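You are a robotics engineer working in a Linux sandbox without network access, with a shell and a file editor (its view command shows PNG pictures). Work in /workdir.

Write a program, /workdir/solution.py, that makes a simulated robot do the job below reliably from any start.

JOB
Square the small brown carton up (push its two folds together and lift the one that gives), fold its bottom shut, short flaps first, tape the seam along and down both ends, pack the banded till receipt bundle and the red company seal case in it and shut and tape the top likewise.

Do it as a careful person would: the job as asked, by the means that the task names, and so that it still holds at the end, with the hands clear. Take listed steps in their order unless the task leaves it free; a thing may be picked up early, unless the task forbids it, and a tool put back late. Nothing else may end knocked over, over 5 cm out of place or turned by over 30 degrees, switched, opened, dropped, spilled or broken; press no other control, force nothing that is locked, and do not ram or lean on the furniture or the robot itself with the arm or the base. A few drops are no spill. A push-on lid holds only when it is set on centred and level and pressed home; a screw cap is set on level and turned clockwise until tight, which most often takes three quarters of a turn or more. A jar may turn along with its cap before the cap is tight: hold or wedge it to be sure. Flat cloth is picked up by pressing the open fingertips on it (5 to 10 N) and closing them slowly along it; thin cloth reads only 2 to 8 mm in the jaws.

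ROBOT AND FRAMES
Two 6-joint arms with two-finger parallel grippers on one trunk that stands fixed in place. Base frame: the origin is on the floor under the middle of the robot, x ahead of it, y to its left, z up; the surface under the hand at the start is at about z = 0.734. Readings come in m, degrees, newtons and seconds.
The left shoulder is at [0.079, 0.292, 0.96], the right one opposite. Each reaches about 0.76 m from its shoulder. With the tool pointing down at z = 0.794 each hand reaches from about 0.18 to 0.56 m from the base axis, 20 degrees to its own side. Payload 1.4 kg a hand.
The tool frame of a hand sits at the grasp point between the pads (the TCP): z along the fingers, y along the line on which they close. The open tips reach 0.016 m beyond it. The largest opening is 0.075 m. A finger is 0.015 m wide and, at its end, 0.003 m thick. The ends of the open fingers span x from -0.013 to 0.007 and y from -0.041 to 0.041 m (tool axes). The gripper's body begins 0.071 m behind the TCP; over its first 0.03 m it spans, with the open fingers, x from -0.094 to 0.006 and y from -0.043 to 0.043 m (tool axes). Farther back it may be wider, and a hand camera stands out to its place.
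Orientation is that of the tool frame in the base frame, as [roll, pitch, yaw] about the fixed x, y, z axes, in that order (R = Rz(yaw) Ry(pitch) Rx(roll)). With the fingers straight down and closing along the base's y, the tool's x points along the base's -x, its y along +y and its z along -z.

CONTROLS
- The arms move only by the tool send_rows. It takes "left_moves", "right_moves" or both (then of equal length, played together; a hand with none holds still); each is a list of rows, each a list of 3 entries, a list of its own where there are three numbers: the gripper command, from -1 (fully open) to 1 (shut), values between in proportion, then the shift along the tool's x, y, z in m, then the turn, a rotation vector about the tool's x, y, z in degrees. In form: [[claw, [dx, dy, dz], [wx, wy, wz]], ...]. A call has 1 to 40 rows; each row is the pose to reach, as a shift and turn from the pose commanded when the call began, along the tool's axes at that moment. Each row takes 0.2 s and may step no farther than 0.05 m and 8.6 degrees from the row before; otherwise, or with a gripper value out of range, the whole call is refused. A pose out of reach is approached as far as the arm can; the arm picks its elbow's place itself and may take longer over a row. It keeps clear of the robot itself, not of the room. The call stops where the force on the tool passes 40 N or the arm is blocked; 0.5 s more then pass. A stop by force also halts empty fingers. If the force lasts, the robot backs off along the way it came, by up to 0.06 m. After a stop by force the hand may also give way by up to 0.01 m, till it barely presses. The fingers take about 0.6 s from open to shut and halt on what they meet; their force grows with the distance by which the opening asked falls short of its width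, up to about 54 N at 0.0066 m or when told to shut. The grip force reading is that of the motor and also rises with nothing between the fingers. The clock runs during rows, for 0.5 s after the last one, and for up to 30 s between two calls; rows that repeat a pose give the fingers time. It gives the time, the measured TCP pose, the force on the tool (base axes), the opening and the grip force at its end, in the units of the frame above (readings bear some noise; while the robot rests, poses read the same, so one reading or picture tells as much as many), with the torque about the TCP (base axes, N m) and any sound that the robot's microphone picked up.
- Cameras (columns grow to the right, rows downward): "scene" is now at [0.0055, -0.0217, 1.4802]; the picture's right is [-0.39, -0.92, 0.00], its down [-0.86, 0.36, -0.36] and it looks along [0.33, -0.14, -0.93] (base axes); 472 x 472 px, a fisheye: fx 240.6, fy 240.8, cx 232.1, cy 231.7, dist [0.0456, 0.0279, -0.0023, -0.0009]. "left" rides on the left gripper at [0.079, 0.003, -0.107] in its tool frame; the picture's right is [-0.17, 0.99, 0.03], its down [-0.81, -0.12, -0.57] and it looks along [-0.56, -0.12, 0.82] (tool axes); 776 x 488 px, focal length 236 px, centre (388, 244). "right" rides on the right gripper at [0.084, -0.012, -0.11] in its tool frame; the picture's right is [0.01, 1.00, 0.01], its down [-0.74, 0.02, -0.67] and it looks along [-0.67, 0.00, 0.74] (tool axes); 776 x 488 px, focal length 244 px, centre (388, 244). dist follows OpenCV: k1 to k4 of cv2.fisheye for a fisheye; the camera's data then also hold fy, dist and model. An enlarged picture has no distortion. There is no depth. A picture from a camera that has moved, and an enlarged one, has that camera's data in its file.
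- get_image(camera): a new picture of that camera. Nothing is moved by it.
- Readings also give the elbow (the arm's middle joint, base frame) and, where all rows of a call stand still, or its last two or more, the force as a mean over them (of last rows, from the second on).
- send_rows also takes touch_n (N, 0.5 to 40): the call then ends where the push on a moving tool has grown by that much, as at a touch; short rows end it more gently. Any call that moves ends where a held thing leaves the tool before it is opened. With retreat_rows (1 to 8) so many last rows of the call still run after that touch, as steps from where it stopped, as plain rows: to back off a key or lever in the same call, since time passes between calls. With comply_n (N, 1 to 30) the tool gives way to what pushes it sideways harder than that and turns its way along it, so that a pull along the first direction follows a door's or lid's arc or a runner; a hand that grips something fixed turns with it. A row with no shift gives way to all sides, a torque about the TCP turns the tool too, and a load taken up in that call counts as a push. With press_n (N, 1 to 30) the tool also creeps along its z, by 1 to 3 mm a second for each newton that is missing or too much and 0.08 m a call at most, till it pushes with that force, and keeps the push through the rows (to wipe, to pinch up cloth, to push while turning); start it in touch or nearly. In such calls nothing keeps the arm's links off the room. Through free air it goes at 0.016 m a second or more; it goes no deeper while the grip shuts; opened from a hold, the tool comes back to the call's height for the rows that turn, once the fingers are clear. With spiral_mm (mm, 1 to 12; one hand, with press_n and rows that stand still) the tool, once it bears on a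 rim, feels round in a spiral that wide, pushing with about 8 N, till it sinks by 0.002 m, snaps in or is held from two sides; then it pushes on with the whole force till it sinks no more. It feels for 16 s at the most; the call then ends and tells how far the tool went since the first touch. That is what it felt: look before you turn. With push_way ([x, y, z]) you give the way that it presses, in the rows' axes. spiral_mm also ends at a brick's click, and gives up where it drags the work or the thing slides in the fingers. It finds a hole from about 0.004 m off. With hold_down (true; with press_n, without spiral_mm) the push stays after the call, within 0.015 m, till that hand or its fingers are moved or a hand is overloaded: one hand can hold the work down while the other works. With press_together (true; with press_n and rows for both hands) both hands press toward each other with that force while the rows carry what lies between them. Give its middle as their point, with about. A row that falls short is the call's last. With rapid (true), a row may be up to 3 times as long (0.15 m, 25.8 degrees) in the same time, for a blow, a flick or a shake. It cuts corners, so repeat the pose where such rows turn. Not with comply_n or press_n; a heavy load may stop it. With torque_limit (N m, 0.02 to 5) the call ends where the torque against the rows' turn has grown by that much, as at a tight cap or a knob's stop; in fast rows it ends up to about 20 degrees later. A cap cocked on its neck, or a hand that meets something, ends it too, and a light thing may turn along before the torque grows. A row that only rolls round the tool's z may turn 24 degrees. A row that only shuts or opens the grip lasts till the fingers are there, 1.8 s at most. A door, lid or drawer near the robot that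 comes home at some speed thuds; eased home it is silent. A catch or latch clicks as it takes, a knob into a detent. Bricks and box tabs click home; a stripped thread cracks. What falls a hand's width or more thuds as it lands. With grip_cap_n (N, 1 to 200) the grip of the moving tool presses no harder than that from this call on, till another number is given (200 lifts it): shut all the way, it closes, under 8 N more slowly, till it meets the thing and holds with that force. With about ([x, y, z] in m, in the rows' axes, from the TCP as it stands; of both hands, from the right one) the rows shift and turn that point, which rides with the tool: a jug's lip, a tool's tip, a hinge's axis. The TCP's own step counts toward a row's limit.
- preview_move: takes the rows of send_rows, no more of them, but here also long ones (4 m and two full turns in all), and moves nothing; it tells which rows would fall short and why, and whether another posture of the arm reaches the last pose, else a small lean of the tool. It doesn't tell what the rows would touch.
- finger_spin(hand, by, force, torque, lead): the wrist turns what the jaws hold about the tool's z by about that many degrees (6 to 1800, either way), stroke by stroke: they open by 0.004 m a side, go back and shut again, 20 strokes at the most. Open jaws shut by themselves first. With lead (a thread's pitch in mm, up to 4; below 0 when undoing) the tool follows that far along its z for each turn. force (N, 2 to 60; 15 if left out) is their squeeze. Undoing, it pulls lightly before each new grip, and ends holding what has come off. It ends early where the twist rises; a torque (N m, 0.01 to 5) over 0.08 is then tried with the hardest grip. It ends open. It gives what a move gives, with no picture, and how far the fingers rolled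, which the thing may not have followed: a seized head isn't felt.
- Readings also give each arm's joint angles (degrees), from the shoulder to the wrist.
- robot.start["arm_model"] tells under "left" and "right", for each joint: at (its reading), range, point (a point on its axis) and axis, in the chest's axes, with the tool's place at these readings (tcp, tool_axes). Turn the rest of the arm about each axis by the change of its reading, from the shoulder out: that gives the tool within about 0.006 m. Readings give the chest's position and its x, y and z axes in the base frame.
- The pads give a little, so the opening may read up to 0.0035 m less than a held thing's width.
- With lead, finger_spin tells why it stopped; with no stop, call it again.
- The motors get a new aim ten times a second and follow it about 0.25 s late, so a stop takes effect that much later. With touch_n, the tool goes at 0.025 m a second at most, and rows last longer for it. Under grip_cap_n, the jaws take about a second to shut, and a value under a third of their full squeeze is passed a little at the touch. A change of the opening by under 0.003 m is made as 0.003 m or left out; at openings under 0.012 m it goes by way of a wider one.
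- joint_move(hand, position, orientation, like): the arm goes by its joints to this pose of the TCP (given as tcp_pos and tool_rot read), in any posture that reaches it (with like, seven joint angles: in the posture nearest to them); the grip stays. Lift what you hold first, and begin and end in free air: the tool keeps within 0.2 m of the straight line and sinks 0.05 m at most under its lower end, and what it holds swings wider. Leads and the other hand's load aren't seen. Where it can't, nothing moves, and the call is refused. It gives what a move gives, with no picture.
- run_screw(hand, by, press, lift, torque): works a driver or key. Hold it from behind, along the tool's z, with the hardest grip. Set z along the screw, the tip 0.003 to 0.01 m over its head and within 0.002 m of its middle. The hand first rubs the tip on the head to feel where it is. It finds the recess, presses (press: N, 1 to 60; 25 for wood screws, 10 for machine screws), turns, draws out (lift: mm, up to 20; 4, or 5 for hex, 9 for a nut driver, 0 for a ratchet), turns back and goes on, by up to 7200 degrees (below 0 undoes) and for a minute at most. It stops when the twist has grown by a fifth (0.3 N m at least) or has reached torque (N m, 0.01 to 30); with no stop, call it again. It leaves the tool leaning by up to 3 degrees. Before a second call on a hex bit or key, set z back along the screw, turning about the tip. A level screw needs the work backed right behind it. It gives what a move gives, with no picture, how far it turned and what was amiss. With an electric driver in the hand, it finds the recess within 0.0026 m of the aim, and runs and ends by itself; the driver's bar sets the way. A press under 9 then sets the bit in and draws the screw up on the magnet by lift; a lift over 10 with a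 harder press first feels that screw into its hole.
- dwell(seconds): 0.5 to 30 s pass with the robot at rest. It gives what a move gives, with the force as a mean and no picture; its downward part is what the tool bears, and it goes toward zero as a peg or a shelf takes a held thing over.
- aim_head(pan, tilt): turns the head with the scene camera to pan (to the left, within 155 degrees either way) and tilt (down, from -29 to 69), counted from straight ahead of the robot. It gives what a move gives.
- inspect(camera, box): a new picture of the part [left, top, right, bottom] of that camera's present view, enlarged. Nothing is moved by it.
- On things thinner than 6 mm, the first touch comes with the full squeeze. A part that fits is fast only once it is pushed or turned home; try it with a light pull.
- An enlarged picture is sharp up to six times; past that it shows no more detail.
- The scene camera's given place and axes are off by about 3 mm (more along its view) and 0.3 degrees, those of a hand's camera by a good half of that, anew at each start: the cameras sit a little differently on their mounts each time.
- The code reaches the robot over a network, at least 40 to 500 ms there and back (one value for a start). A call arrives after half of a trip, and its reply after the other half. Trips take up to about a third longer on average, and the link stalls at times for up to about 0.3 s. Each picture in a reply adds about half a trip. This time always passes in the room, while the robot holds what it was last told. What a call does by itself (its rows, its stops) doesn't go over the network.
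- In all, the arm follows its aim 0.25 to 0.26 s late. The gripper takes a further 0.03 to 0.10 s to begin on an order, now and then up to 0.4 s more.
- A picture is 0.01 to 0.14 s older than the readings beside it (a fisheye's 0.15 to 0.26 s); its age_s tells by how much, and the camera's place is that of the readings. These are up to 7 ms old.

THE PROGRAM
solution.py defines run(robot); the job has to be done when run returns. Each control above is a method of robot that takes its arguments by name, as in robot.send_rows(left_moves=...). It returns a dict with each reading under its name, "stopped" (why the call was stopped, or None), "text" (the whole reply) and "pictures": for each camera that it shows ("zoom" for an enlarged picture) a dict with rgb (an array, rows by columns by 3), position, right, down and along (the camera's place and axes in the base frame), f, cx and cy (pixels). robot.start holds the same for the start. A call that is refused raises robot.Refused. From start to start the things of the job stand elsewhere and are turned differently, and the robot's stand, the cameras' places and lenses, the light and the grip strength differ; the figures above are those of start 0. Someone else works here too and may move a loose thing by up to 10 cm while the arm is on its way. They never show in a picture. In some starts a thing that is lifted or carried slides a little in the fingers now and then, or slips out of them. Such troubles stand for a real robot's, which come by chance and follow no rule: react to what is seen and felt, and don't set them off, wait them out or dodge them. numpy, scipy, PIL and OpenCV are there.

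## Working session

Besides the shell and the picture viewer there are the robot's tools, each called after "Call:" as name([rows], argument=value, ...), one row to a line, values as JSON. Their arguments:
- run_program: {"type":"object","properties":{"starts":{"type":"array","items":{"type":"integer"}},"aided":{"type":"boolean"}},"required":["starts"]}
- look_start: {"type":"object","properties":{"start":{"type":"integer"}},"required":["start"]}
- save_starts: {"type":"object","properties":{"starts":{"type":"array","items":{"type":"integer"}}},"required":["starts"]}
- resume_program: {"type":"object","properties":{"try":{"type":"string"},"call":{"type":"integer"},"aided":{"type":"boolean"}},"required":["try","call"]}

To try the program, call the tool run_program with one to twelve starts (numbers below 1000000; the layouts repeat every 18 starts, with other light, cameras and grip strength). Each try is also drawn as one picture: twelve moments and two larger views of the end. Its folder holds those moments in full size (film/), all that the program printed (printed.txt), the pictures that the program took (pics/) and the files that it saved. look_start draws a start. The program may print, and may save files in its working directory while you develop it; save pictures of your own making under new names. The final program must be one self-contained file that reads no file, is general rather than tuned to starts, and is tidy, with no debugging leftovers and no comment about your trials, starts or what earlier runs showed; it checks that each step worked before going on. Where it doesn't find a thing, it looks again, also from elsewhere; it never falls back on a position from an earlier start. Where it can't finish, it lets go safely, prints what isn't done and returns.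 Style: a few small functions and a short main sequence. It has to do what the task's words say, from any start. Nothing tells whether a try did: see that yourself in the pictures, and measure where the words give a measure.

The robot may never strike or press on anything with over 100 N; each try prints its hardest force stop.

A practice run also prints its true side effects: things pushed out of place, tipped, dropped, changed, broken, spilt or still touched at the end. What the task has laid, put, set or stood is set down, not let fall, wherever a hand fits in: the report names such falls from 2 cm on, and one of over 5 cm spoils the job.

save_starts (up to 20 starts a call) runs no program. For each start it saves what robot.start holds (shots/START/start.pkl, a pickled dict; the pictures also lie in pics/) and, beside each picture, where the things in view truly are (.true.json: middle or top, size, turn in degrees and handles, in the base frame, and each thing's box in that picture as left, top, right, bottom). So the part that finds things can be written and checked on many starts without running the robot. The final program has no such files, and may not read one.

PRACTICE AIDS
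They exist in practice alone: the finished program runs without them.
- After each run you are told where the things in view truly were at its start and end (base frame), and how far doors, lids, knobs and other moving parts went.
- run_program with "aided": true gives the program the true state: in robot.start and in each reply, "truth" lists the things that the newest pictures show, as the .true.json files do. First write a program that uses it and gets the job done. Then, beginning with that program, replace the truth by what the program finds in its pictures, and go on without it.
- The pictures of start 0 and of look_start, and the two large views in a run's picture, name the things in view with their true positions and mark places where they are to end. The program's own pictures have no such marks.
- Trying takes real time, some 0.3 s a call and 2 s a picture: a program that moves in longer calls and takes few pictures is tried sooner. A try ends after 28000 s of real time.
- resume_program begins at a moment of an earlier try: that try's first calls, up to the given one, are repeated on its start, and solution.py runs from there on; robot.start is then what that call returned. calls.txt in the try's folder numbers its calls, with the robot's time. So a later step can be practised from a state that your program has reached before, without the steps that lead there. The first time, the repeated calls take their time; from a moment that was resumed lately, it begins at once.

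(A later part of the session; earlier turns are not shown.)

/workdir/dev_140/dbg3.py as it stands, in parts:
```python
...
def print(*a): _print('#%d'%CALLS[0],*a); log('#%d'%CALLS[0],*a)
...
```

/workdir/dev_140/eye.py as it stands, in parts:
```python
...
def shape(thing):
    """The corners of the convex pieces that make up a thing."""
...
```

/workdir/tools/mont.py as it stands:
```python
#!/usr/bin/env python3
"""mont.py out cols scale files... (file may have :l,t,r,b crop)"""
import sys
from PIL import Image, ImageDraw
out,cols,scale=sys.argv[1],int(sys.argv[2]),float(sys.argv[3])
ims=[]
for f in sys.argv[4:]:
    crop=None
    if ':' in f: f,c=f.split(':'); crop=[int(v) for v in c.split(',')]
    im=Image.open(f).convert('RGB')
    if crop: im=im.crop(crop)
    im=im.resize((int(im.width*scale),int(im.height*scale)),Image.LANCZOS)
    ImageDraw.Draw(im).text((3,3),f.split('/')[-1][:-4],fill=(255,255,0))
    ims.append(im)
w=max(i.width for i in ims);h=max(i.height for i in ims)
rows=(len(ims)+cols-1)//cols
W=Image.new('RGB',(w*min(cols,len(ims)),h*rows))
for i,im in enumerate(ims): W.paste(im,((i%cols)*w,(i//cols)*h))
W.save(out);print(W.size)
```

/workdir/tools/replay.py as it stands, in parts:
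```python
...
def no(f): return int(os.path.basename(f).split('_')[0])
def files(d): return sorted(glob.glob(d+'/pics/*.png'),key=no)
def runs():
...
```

View /tmp/m.png

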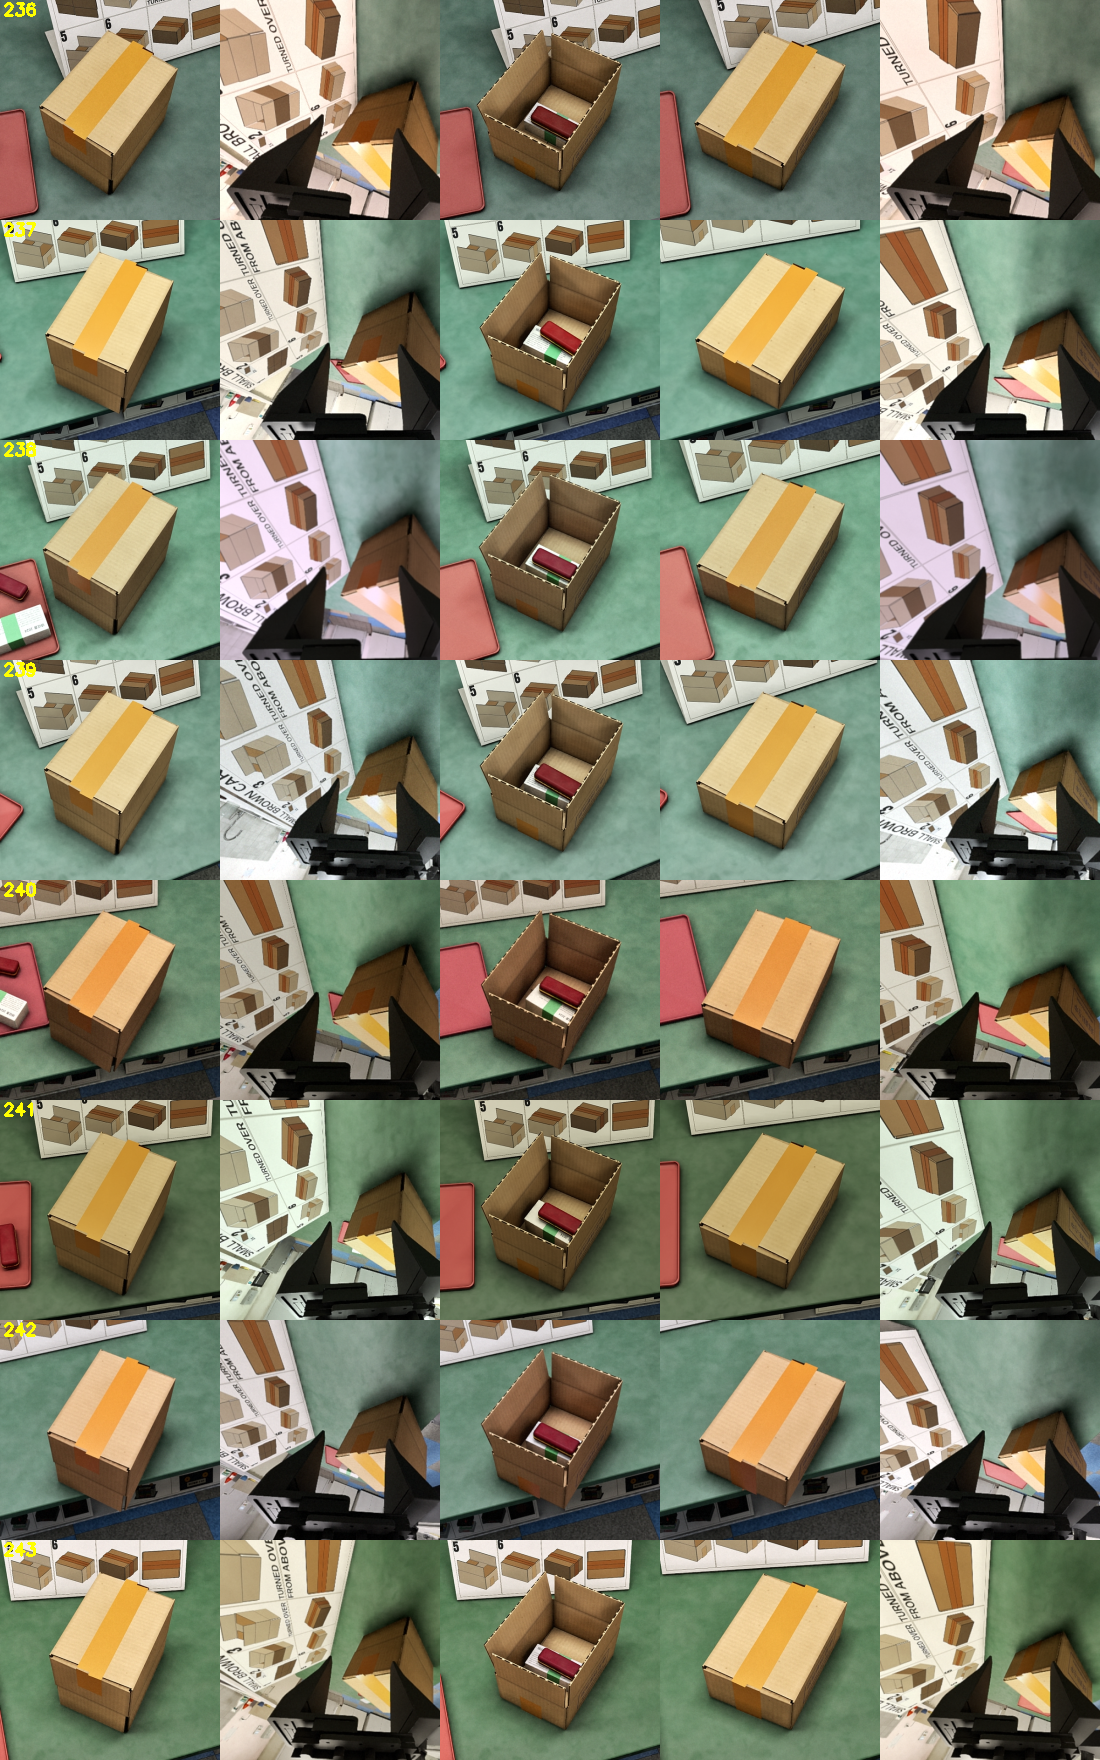

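```bash
cd /workdir; ls runs/141_start240/pics | tail -40 | tr '\n' ' '
```

```text
436_zoom.json 436_zoom.png 438_zoom.json 438_zoom.png 445_zoom.json 445_zoom.png 446_zoom.json 446_zoom.png 448_zoom.json 448_zoom.png 464_zoom.json 464_zoom.png 465_zoom.json 465_zoom.png 466_zoom.json 466_zoom.png 468_zoom.json 468_zoom.png 472_right.json 472_right.png 478_zoom.json 478_zoom.png 481_left.json 481_left.png 484_zoom.json 484_zoom.png 487_right.json 487_right.png 517_zoom.json 517_zoom.png 518_zoom.json 518_zoom.png 521_right.json 521_right.png 523_zoom.json 523_zoom.png 526_zoom.json 526_zoom.png 537_zoom.json 537_zoom.png 
```

```bash
cd /workdir && for s in 237 239 240; do echo == $s; grep -n -i -E "thud|left the tool|leaves|slip|sound" runs/141_start$s/calls.txt | cut -c1-220 | head; done; head -3 runs/141_start237/calls.txt | cut -c1-200; ls runs/141_start237
```

```text
== 237
== 239
== 240
1 1.2 s dwell
2 2.1 s joint_move
3 3.1 s joint_move
calls.txt
film
film.png
pics
printed.txt
solution.py
```

```bash
cd /workdir; ls runs/141_start240/pics | grep png | awk -F_ '$1>=300 && $1<=470' | tr '\n' ' '
```

```text
305_zoom.png 306_zoom.png 310_right.png 312_zoom.png 314_zoom.png 320_zoom.png 321_zoom.png 323_zoom.png 331_zoom.png 333_scene.png 334_zoom.png 336_scene.png 337_zoom.png 338_zoom.png 340_zoom.png 342_left.png 347_zoom.png 355_zoom.png 356_zoom.png 358_scene.png 359_zoom.png 360_zoom.png 362_zoom.png 364_zoom.png 367_left.png 374_zoom.png 379_zoom.png 380_zoom.png 382_zoom.png 389_zoom.png 392_zoom.png 399_zoom.png 400_zoom.png 402_zoom.png 408_zoom.png 411_zoom.png 426_zoom.png 428_zoom.png 436_zoom.png 438_zoom.png 445_zoom.png 446_zoom.png 448_zoom.png 464_zoom.png 465_zoom.png 466_zoom.png 468_zoom.png 
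```

```bash
cd /workdir; P=runs/141_start240/pics; python3 tools/mont.py /tmp/m.png 4 0.45 $P/379_zoom.png $P/382_zoom.png $P/392_zoom.png $P/402_zoom.png $P/408_zoom.png $P/411_zoom.png $P/426_zoom.png $P/438_zoom.png; python3 -c "
import cv2; print(cv2.imread('/tmp/m.png').shape)"
```

```text
(848, 424)
(424, 848, 3)
```

View /tmp/m.png

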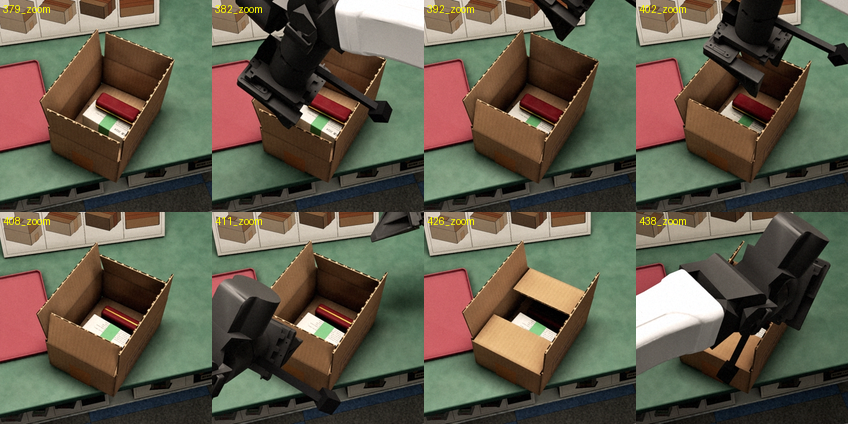

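```bash
cd /workdir && cat > /tmp/endwalls.py <<'E'
import glob,cv2,numpy as np
rows=[]
for d in sorted(glob.glob('runs/140_start23[45]')+glob.glob('runs/141_*')):
    P=sorted(glob.glob(d+'/pics/*.png'),key=lambda f:int(f.split('/')[-1].split('_')[0]))
    R=[i for i,f in enumerate(P) if 'right' in f and i>30]; L=[i for i,f in enumerate(P) if 'left' in f and i>30]
    c=[i for i in R if not any(abs(i-l)<3 for l in L)]
    ims=[]
    for f in [P[c[0]-1],P[c[0]],P[c[-1]-1],P[c[-1]]]:
        im=cv2.imread(f)
        im=im[130:330,330:550] if im.shape[1]>600 else im[230:430,70:290]
        im=(255*(im/255.)**.6).astype(np.uint8)
        ims.append(cv2.resize(im,(176,160),interpolation=cv2.INTER_AREA))
    row=np.hstack(ims); cv2.putText(row,d.split('start')[1],(3,15),0,.55,(0,255,255),2); rows.append(row)
cv2.imwrite('/tmp/m.png',np.hstack([np.vstack(rows[:5]),np.vstack(rows[5:])]))
E
python3 /tmp/endwalls.py; for s in 237 239; do ls runs/141_start$s/pics | grep png | awk -F_ '$1>=310 && $1<=440' | tr '\n' ' '; echo; done
```

```text
311_zoom.png 312_zoom.png 314_zoom.png 323_zoom.png 325_scene.png 326_zoom.png 328_scene.png 329_zoom.png 331_scene.png 333_zoom.png 335_left.png 344_scene.png 345_zoom.png 346_zoom.png 348_zoom.png 350_left.png 355_zoom.png 363_zoom.png 364_zoom.png 366_scene.png 367_zoom.png 369_scene.png 371_zoom.png 373_left.png 385_scene.png 386_zoom.png 387_zoom.png 389_zoom.png 391_left.png 396_zoom.png 401_zoom.png 402_zoom.png 405_zoom.png 412_zoom.png 414_zoom.png 421_zoom.png 422_zoom.png 425_zoom.png 432_zoom.png 434_zoom.png 440_zoom.png 
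317_zoom.png 319_scene.png 320_zoom.png 322_scene.png 323_zoom.png 324_zoom.png 326_zoom.png 328_left.png 339_zoom.png 340_zoom.png 342_scene.png 343_zoom.png 344_zoom.png 346_zoom.png 348_left.png 353_zoom.png 361_zoom.png 362_zoom.png 364_scene.png 365_zoom.png 366_zoom.png 368_zoom.png 370_left.png 375_zoom.png 380_zoom.png 382_zoom.png 384_zoom.png 391_zoom.png 393_zoom.png 401_zoom.png 402_zoom.png 404_zoom.png 410_zoom.png 412_zoom.png 428_zoom.png 430_zoom.png 437_zoom.png 439_zoom.png 
```

View /tmp/m.png

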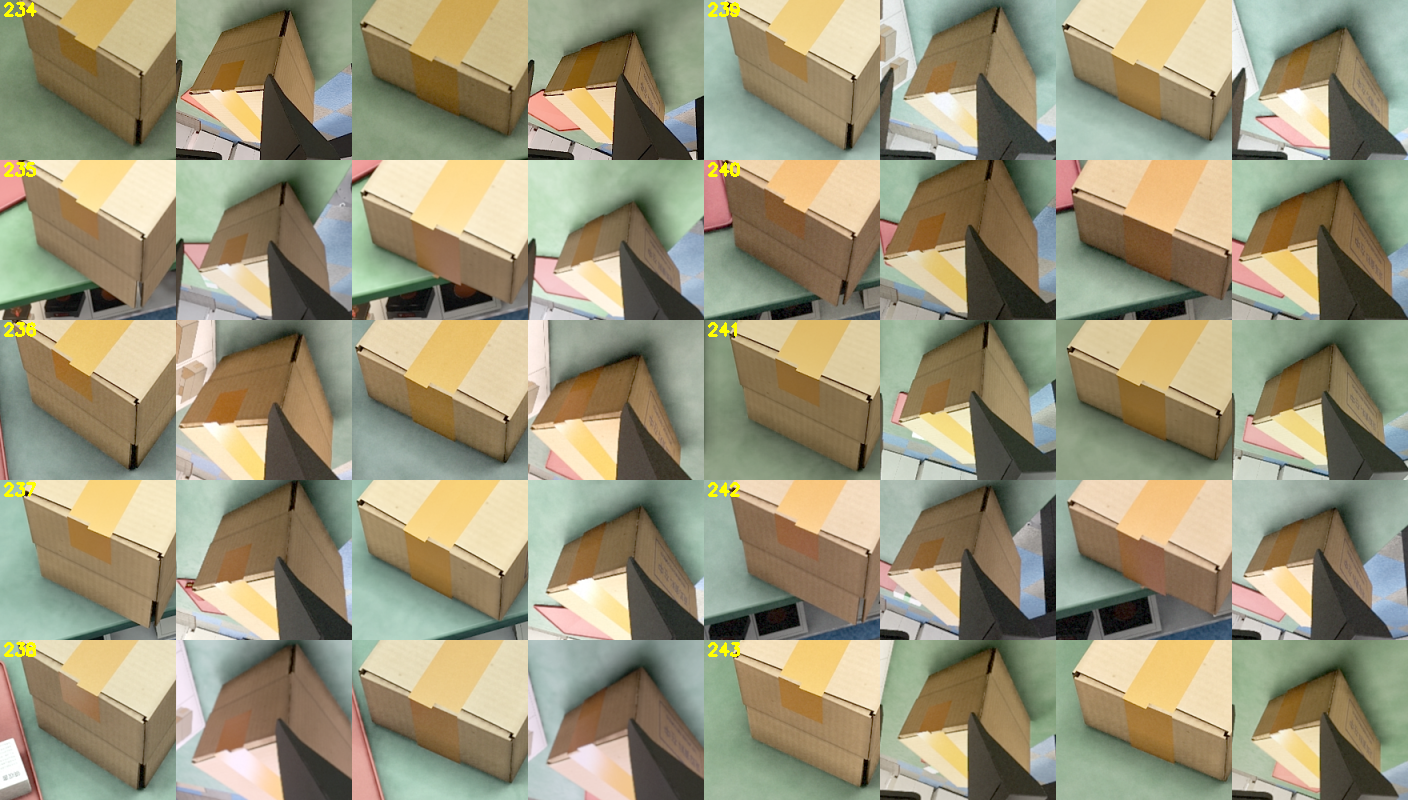

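```bash
cd /workdir && A=runs/141_start237/pics; B=runs/141_start239/pics; python3 - <<'E'
import cv2,numpy as np
A='runs/141_start237/pics/';B='runs/141_start239/pics/'
def row(p,fs):
    o=[]
    for f in fs:
        im=cv2.imread(p+f+'.png')
        if im.shape[1]>600: im=im[:,144:632]
        im=cv2.resize(im,(260,260),interpolation=cv2.INTER_AREA); cv2.putText(im,f,(3,15),0,.5,(0,255,255),1); o.append(im)
    return np.hstack(o)
cv2.imwrite('/tmp/m.png',np.vstack([row(A,['331_scene','344_scene','369_scene','373_left','385_scene']),row(B,['322_scene','328_left','339_zoom','342_scene','348_left'])]))
E
awk '$1>=290 && $1<=360' runs/141_start237/calls.txt | awk '{printf "%s:%s:%s ",$1,$2,$4}'; echo; echo; awk '$1>=285 && $1<=325' runs/141_start239/calls.txt | awk '{printf "%s:%s:%s ",$1,$2,$4}'; echo; cat runs/140_start23[45]/printed.txt; grep -n "def bring_near" -A42 solution.py; grep -n "^def pack" -A50 solution.py
```

```text
290:717.3:get_image 291:720.0:send_rows 292:721.6:send_rows 293:725.7:send_rows 294:728.1:send_rows 295:729.7:send_rows 296:731.3:send_rows 297:736.0:send_rows 298:737.3:dwell 299:737.6:get_image 300:738.0:inspect 301:738.4:inspect 302:743.5:send_rows 303:743.7:inspect 304:745.1:dwell 305:745.4:get_image 306:748.1:send_rows 307:749.7:send_rows 308:756.5:send_rows 309:759.6:send_rows 310:759.9:inspect 311:764.8:send_rows 312:766.1:send_rows 313:767.7:send_rows 314:769.1:send_rows 315:772.3:send_rows 316:778.3:send_rows 317:778.6:inspect 318:779.0:inspect 319:780.5:dwell 320:780.7:get_image 321:781.2:inspect 322:782.7:dwell 323:783.0:get_image 324:788.8:send_rows 325:789.1:inspect 326:790.5:dwell 327:790.8:get_image 328:793.7:send_rows 329:795.5:send_rows 330:797.1:send_rows 331:798.1:joint_move 332:799.9:send_rows 333:803.1:send_rows 334:804.1:joint_move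 335:805.2:send_rows 336:808.4:send_rows 337:813.4:send_rows 338:814.7:dwell 339:815.0:get_image 340:815.5:inspect 341:815.9:inspect 342:821.1:send_rows 343:821.4:inspect 344:822.8:dwell 345:823.1:get_image 346:825.9:send_rows 347:827.7:send_rows 348:835.9:send_rows 349:839.0:send_rows 350:839.3:inspect 351:843.7:send_rows 352:845.3:send_rows 353:848.2:send_rows 354:854.2:send_rows 355:854.5:inspect 356:855.0:inspect 357:860.2:send_rows 358:860.4:inspect 359:862.7:send_rows 360:864.4:send_rows 

285:700.4:send_rows 286:702.8:send_rows 287:703.7:joint_move 288:705.1:send_rows 289:708.2:send_rows 290:709.2:joint_move 291:710.4:send_rows 292:713.6:send_rows 293:718.4:send_rows 294:718.6:inspect 295:719.1:inspect 296:720.5:dwell 297:720.8:get_image 298:721.2:inspect 299:721.6:inspect 300:726.6:send_rows 301:726.9:inspect 302:728.3:dwell 303:728.5:get_image 304:731.3:send_rows 305:732.9:send_rows 306:739.6:send_rows 307:742.8:send_rows 308:743.1:inspect 309:748.0:send_rows 310:749.4:send_rows 311:751.8:send_rows 312:753.2:send_rows 313:756.4:send_rows 314:762.4:send_rows 315:762.6:inspect 316:763.1:inspect 317:764.5:dwell 318:764.7:get_image 319:765.2:inspect 320:765.6:inspect 321:770.7:send_rows 322:770.9:inspect 323:772.4:dwell 324:772.6:get_image 325:775.4:send_rows 
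1078:def bring_near(job, item, place):
1079-    over, down = on_item(placed(item, place), grip_on(item)[1])
1080-    job.move(left=[pick_up(job, item)[0], over], speed=0.1)
1081-    job.check_hold(left=item.width)
1082-    job.move(left=down, speed=0.06)
1083-    job.grip(left=WIDE)
1084-    job.move(left=over)
1085-
1086-
1087-def pack(job, item, carton, floor):
1088-    """Sets a thing into the carton, across its middle, with the hand's camera above the flaps."""
1089-    def inside(lean, up):
1090-        edge = pose([-item.width / 2, up / 20, floor + up], rot(Y, -lean))
1091-        T = edge @ hand([item.width / 2, -0.031, item.height - GRIP_DEPTH], Y, -10)
1092-        return [ground(carton) @ above(T, max(0, 0.183 - at(T, BRACKET)[2]))]
1093-
1094-    def aloft(T, slack):
1095-        T = pose(T[:3, 3], bent('left', T, [0, 0, 0, -slack, 0, 0])[:3, :3])
1096-        return [above(T, carton.z + 0.225 - at(T @ inv(pick), shape(item)[0])[:, 2].min())]
1097-
1098-    hover, pick = pick_up(job, item)
1099-    mouth, place = (easiest('left', (inside(lean, up) for lean in range(0, 41, 2)))[0] for up in (0.13, 0))
1100-    *way, over = (easiest('left', (aloft(T, slack) for slack in range(0, 31, 5)))[0] for T in arc('left', hover, mouth))
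1101-    job.move(left=[hover, *way], speed=0.12)
1102-    try:
1103-        job.approach(carton, left=over)
1104-    except Trouble:
1105-        job.check_hold(left=item.width)
1106-        job.move(left=[*way[::-1], hover, pick], speed=0.08)
1107-        raise
1108-    job.check_hold(left=item.width)
1109-    job.move(left=[bent('left', T, job.lag('left', over)) for T in (mouth, place)], speed=0.06)
1110-    release = job.let_down if isinstance(item, Bundle) else job.grip
1111-    release(left=min(WIDE, job.opening('left') + 0.022))
1112-    job.move(left=[mouth, over], speed=0.1)
1113-
1114-
1115-def centre(job, carton):
1116-    """Shuts the jaws once on the upper of the goods, in the middle of the carton."""
1117-    over, down = (ground(carton) @ hand([0, -0.031, height], Y, pitch) for height, pitch in ((0.21, 8), (0.064, -10)))
1118-    job.jaws['right'] = WIDE
1119-    job.approach(carton, right=over)
1120-    job.move(right=bent('right', down, job.lag('right', over)), speed=0.07)
1087:def pack(job, item, carton, floor):
1088-    """Sets a thing into the carton, across its middle, with the hand's camera above the flaps."""
1089-    def inside(lean, up):
1090-        edge = pose([-item.width / 2, up / 20, floor + up], rot(Y, -lean))
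1091-        T = edge @ hand([item.width / 2, -0.031, item.height - GRIP_DEPTH], Y, -10)
1092-        return [ground(carton) @ above(T, max(0, 0.183 - at(T, BRACKET)[2]))]
1093-
1094-    def aloft(T, slack):
1095-        T = pose(T[:3, 3], bent('left', T, [0, 0, 0, -slack, 0, 0])[:3, :3])
1096-        return [above(T, carton.z + 0.225 - at(T @ inv(pick), shape(item)[0])[:, 2].min())]
1097-
1098-    hover, pick = pick_up(job, item)
1099-    mouth, place = (easiest('left', (inside(lean, up) for lean in range(0, 41, 2)))[0] for up in (0.13, 0))
1100-    *way, over = (easiest('left', (aloft(T, slack) for slack in range(0, 31, 5)))[0] for T in arc('left', hover, mouth))
1101-    job.move(left=[hover, *way], speed=0.12)
1102-    try:
1103-        job.approach(carton, left=over)
1104-    except Trouble:
1105-        job.check_hold(left=item.width)
1106-        job.move(left=[*way[::-1], hover, pick], speed=0.08)
1107-        raise
1108-    job.check_hold(left=item.width)
1109-    job.move(left=[bent('left', T, job.lag('left', over)) for T in (mouth, place)], speed=0.06)
1110-    release = job.let_down if isinstance(item, Bundle) else job.grip
1111-    release(left=min(WIDE, job.opening('left') + 0.022))
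1112-    job.move(left=[mouth, over], speed=0.1)
1113-
1114-
1115-def centre(job, carton):
1116-    """Shuts the jaws once on the upper of the goods, in the middle of the carton."""
1117-    over, down = (ground(carton) @ hand([0, -0.031, height], Y, pitch) for height, pitch in ((0.21, 8), (0.064, -10)))
1118-    job.jaws['right'] = WIDE
1119-    job.approach(carton, right=over)
1120-    job.move(right=bent('right', down, job.lag('right', over)), speed=0.07)
1121-    job.grip(right=0)
1122-    job.grip(right=WIDE)
1123-    job.move(right=over, speed=0.1)
1124-
1125-
1126-def hold_shut(job, carton):
1127-    """Presses both long flaps down, with one finger of the left hand on each."""
1128-    def across(state, pitch):
1129-        return middle(state) @ hand([-0.06, 0, TOP], X, pitch)
1130-
1131-    pitch = easiest_of('left', PITCHES[1:], lambda p: hovering([across(carton, p)], 0.09))
1132-    job.jaws['left'] = WIDE
1133-    job.approach(carton, left=above(across(carton, pitch), 0.09) @ pose(Y * 0.02))
1134-    job.move(left=above(across(carton, pitch), 0.075), speed=0.04)
1135-    down = across(job.seen_from('left', carton), pitch)
1136-    job.move(left=[above(down, 0.065), down, loaded('left', down, -16 * Z)], speed=0.05)
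1137-    held = placed(carton, job.seen_from('scene', carton))
--
1526:def pack_item(job, item, floor):
1527-    """A thing that only a slanting hand reaches would hang askew in the carton, so it is brought nearer first."""
1528-    for count in tries(6):
1529-        item = job.see_item(item)
1530-        if grip_on(item)[1] > 10 * count:
1531-            place = nearer_place(job.eye.picture(), job.carton, item)
1532-            item = place if job.attempt(bring_near, item, place) else item
1533-        else:
1534-            job.attempt(pack, item, in_place(job), floor)
1535-            if is_packed(job, item):
1536-                return item
1537-
1538-
1539:def pack_goods(job):
1540-    tray, floor = search(job.eye.picture(), Tray(0.5, 0.2, job.carton.z), range(0, 180, 8), 0.25), 2 * CARD
1541-    red = tints(job.eye.zoom(tray))[0]
1542-    job.eye.red = np.median(red[red > 0.35])
1543-    for kind in (Bundle, Case):
1544-        floor += pack_item(job, kind(tray.x, tray.y, tray.z + 0.004), floor).height
1545-
1546-
1547-def centre_goods(job):
1548-    """Creasing the short flaps shakes the goods, and off the middle they would bar one of them."""
1549-    for _ in tries(5):
1550-        if crease(job, (LEFT, RIGHT)) and job.attempt(centre, in_place(job)):
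1551-            return
1552-
1553-
1554-def return_gun(job):
1555-    put_gun(job, job.gun_home)
1556-
1557-
1558-STEPS = {'find the things': [get_ready],
1559-         'square the carton up': [square_up, stand, make_true],
1560-         'fold the bottom shut': [fold_shut],
1561-         'tape the bottom': [tape_seam],
1562-         'pack the goods': [turn_over, stand, pack_goods],
1563-         'fold the top shut': [centre_goods, fold_shut],
1564-         'tape the top': [tape_seam],
1565-         'put the tape gun back': [return_gun]}
1566-
1567-
1568-def run(robot):
1569-    job, to_do = Job(robot), list(STEPS)
1570-    try:
1571-        while to_do:
1572-            for step in STEPS[to_do[0]]:
1573-                step(job)
1574-            to_do.pop(0)
1575-    except Exception as trouble:
1576-        with suppress(Exception):
1577-            job.let_go()
1578-            if job.gun_home:
1579-                return_gun(job)
1580-                to_do.pop()
1581-        print(f'Given up: {trouble}. Not done: {", ".join(to_do)}.')
```

View /tmp/m.png

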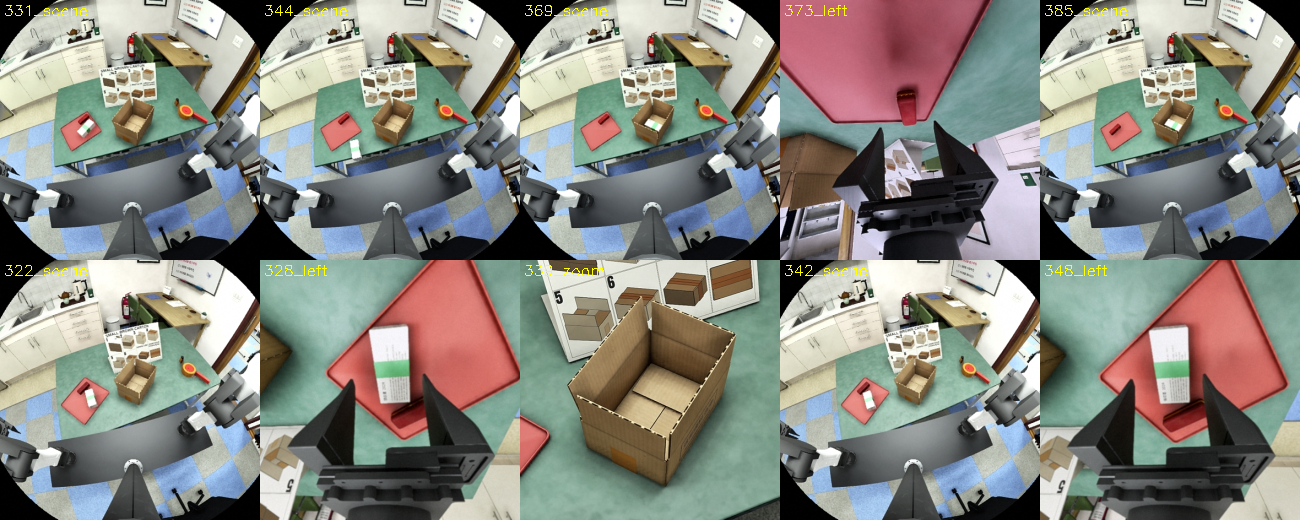

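```bash
cd /workdir && md5sum solution.py runs/141_start243/solution.py runs/140_start234/solution.py; grep -n -E "^import|^from" solution.py; echo ---; grep -n -i -E "open\(|pickle|imwrite|imread|np\.load|np\.save|truth|debug|trial|TODO|start [0-9]|run [0-9]|sleep" solution.py; echo ---; grep -n "print(" solution.py; echo ---; tail -60 solution.py
```

```text
4dfc5d290e3a3520a141b832fc82c5e3  solution.py
4dfc5d290e3a3520a141b832fc82c5e3  runs/141_start243/solution.py
4dfc5d290e3a3520a141b832fc82c5e3  runs/140_start234/solution.py
2:from collections import namedtuple
3:from contextlib import suppress
4:from itertools import chain, combinations, pairwise, product
6:import cv2
7:import numpy as np
8:from scipy.spatial.transform import Rotation
---
---
1305:            print(f'{moves.__name__}: {trouble}')
1581:        print(f'Given up: {trouble}. Not done: {", ".join(to_do)}.')
---
    share = ((colour_of(item)(picture) - brown(picture))[mouth] > 0.6).sum() / whole.sum()
    return share > 0.1


def pack_item(job, item, floor):
    """A thing that only a slanting hand reaches would hang askew in the carton, so it is brought nearer first."""
    for count in tries(6):
        item = job.see_item(item)
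        if grip_on(item)[1] > 10 * count:
            place = nearer_place(job.eye.picture(), job.carton, item)
            item = place if job.attempt(bring_near, item, place) else item
        else:
            job.attempt(pack, item, in_place(job), floor)
            if is_packed(job, item):
                return item


def pack_goods(job):
    tray, floor = search(job.eye.picture(), Tray(0.5, 0.2, job.carton.z), range(0, 180, 8), 0.25), 2 * CARD
    red = tints(job.eye.zoom(tray))[0]
    job.eye.red = np.median(red[red > 0.35])
    for kind in (Bundle, Case):
        floor += pack_item(job, kind(tray.x, tray.y, tray.z + 0.004), floor).height


def centre_goods(job):
    """Creasing the short flaps shakes the goods, and off the middle they would bar one of them."""
    for _ in tries(5):
        if crease(job, (LEFT, RIGHT)) and job.attempt(centre, in_place(job)):
            return


def return_gun(job):
    put_gun(job, job.gun_home)


STEPS = {'find the things': [get_ready],
         'square the carton up': [square_up, stand, make_true],
         'fold the bottom shut': [fold_shut],
         'tape the bottom': [tape_seam],
         'pack the goods': [turn_over, stand, pack_goods],
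         'fold the top shut': [centre_goods, fold_shut],
         'tape the top': [tape_seam],
         'put the tape gun back': [return_gun]}


def run(robot):
    job, to_do = Job(robot), list(STEPS)
    try:
        while to_do:
            for step in STEPS[to_do[0]]:
                step(job)
            to_do.pop(0)
    except Exception as trouble:
        with suppress(Exception):
            job.let_go()
            if job.gun_home:
                return_gun(job)
                to_do.pop()
        print(f'Given up: {trouble}. Not done: {", ".join(to_do)}.')
```

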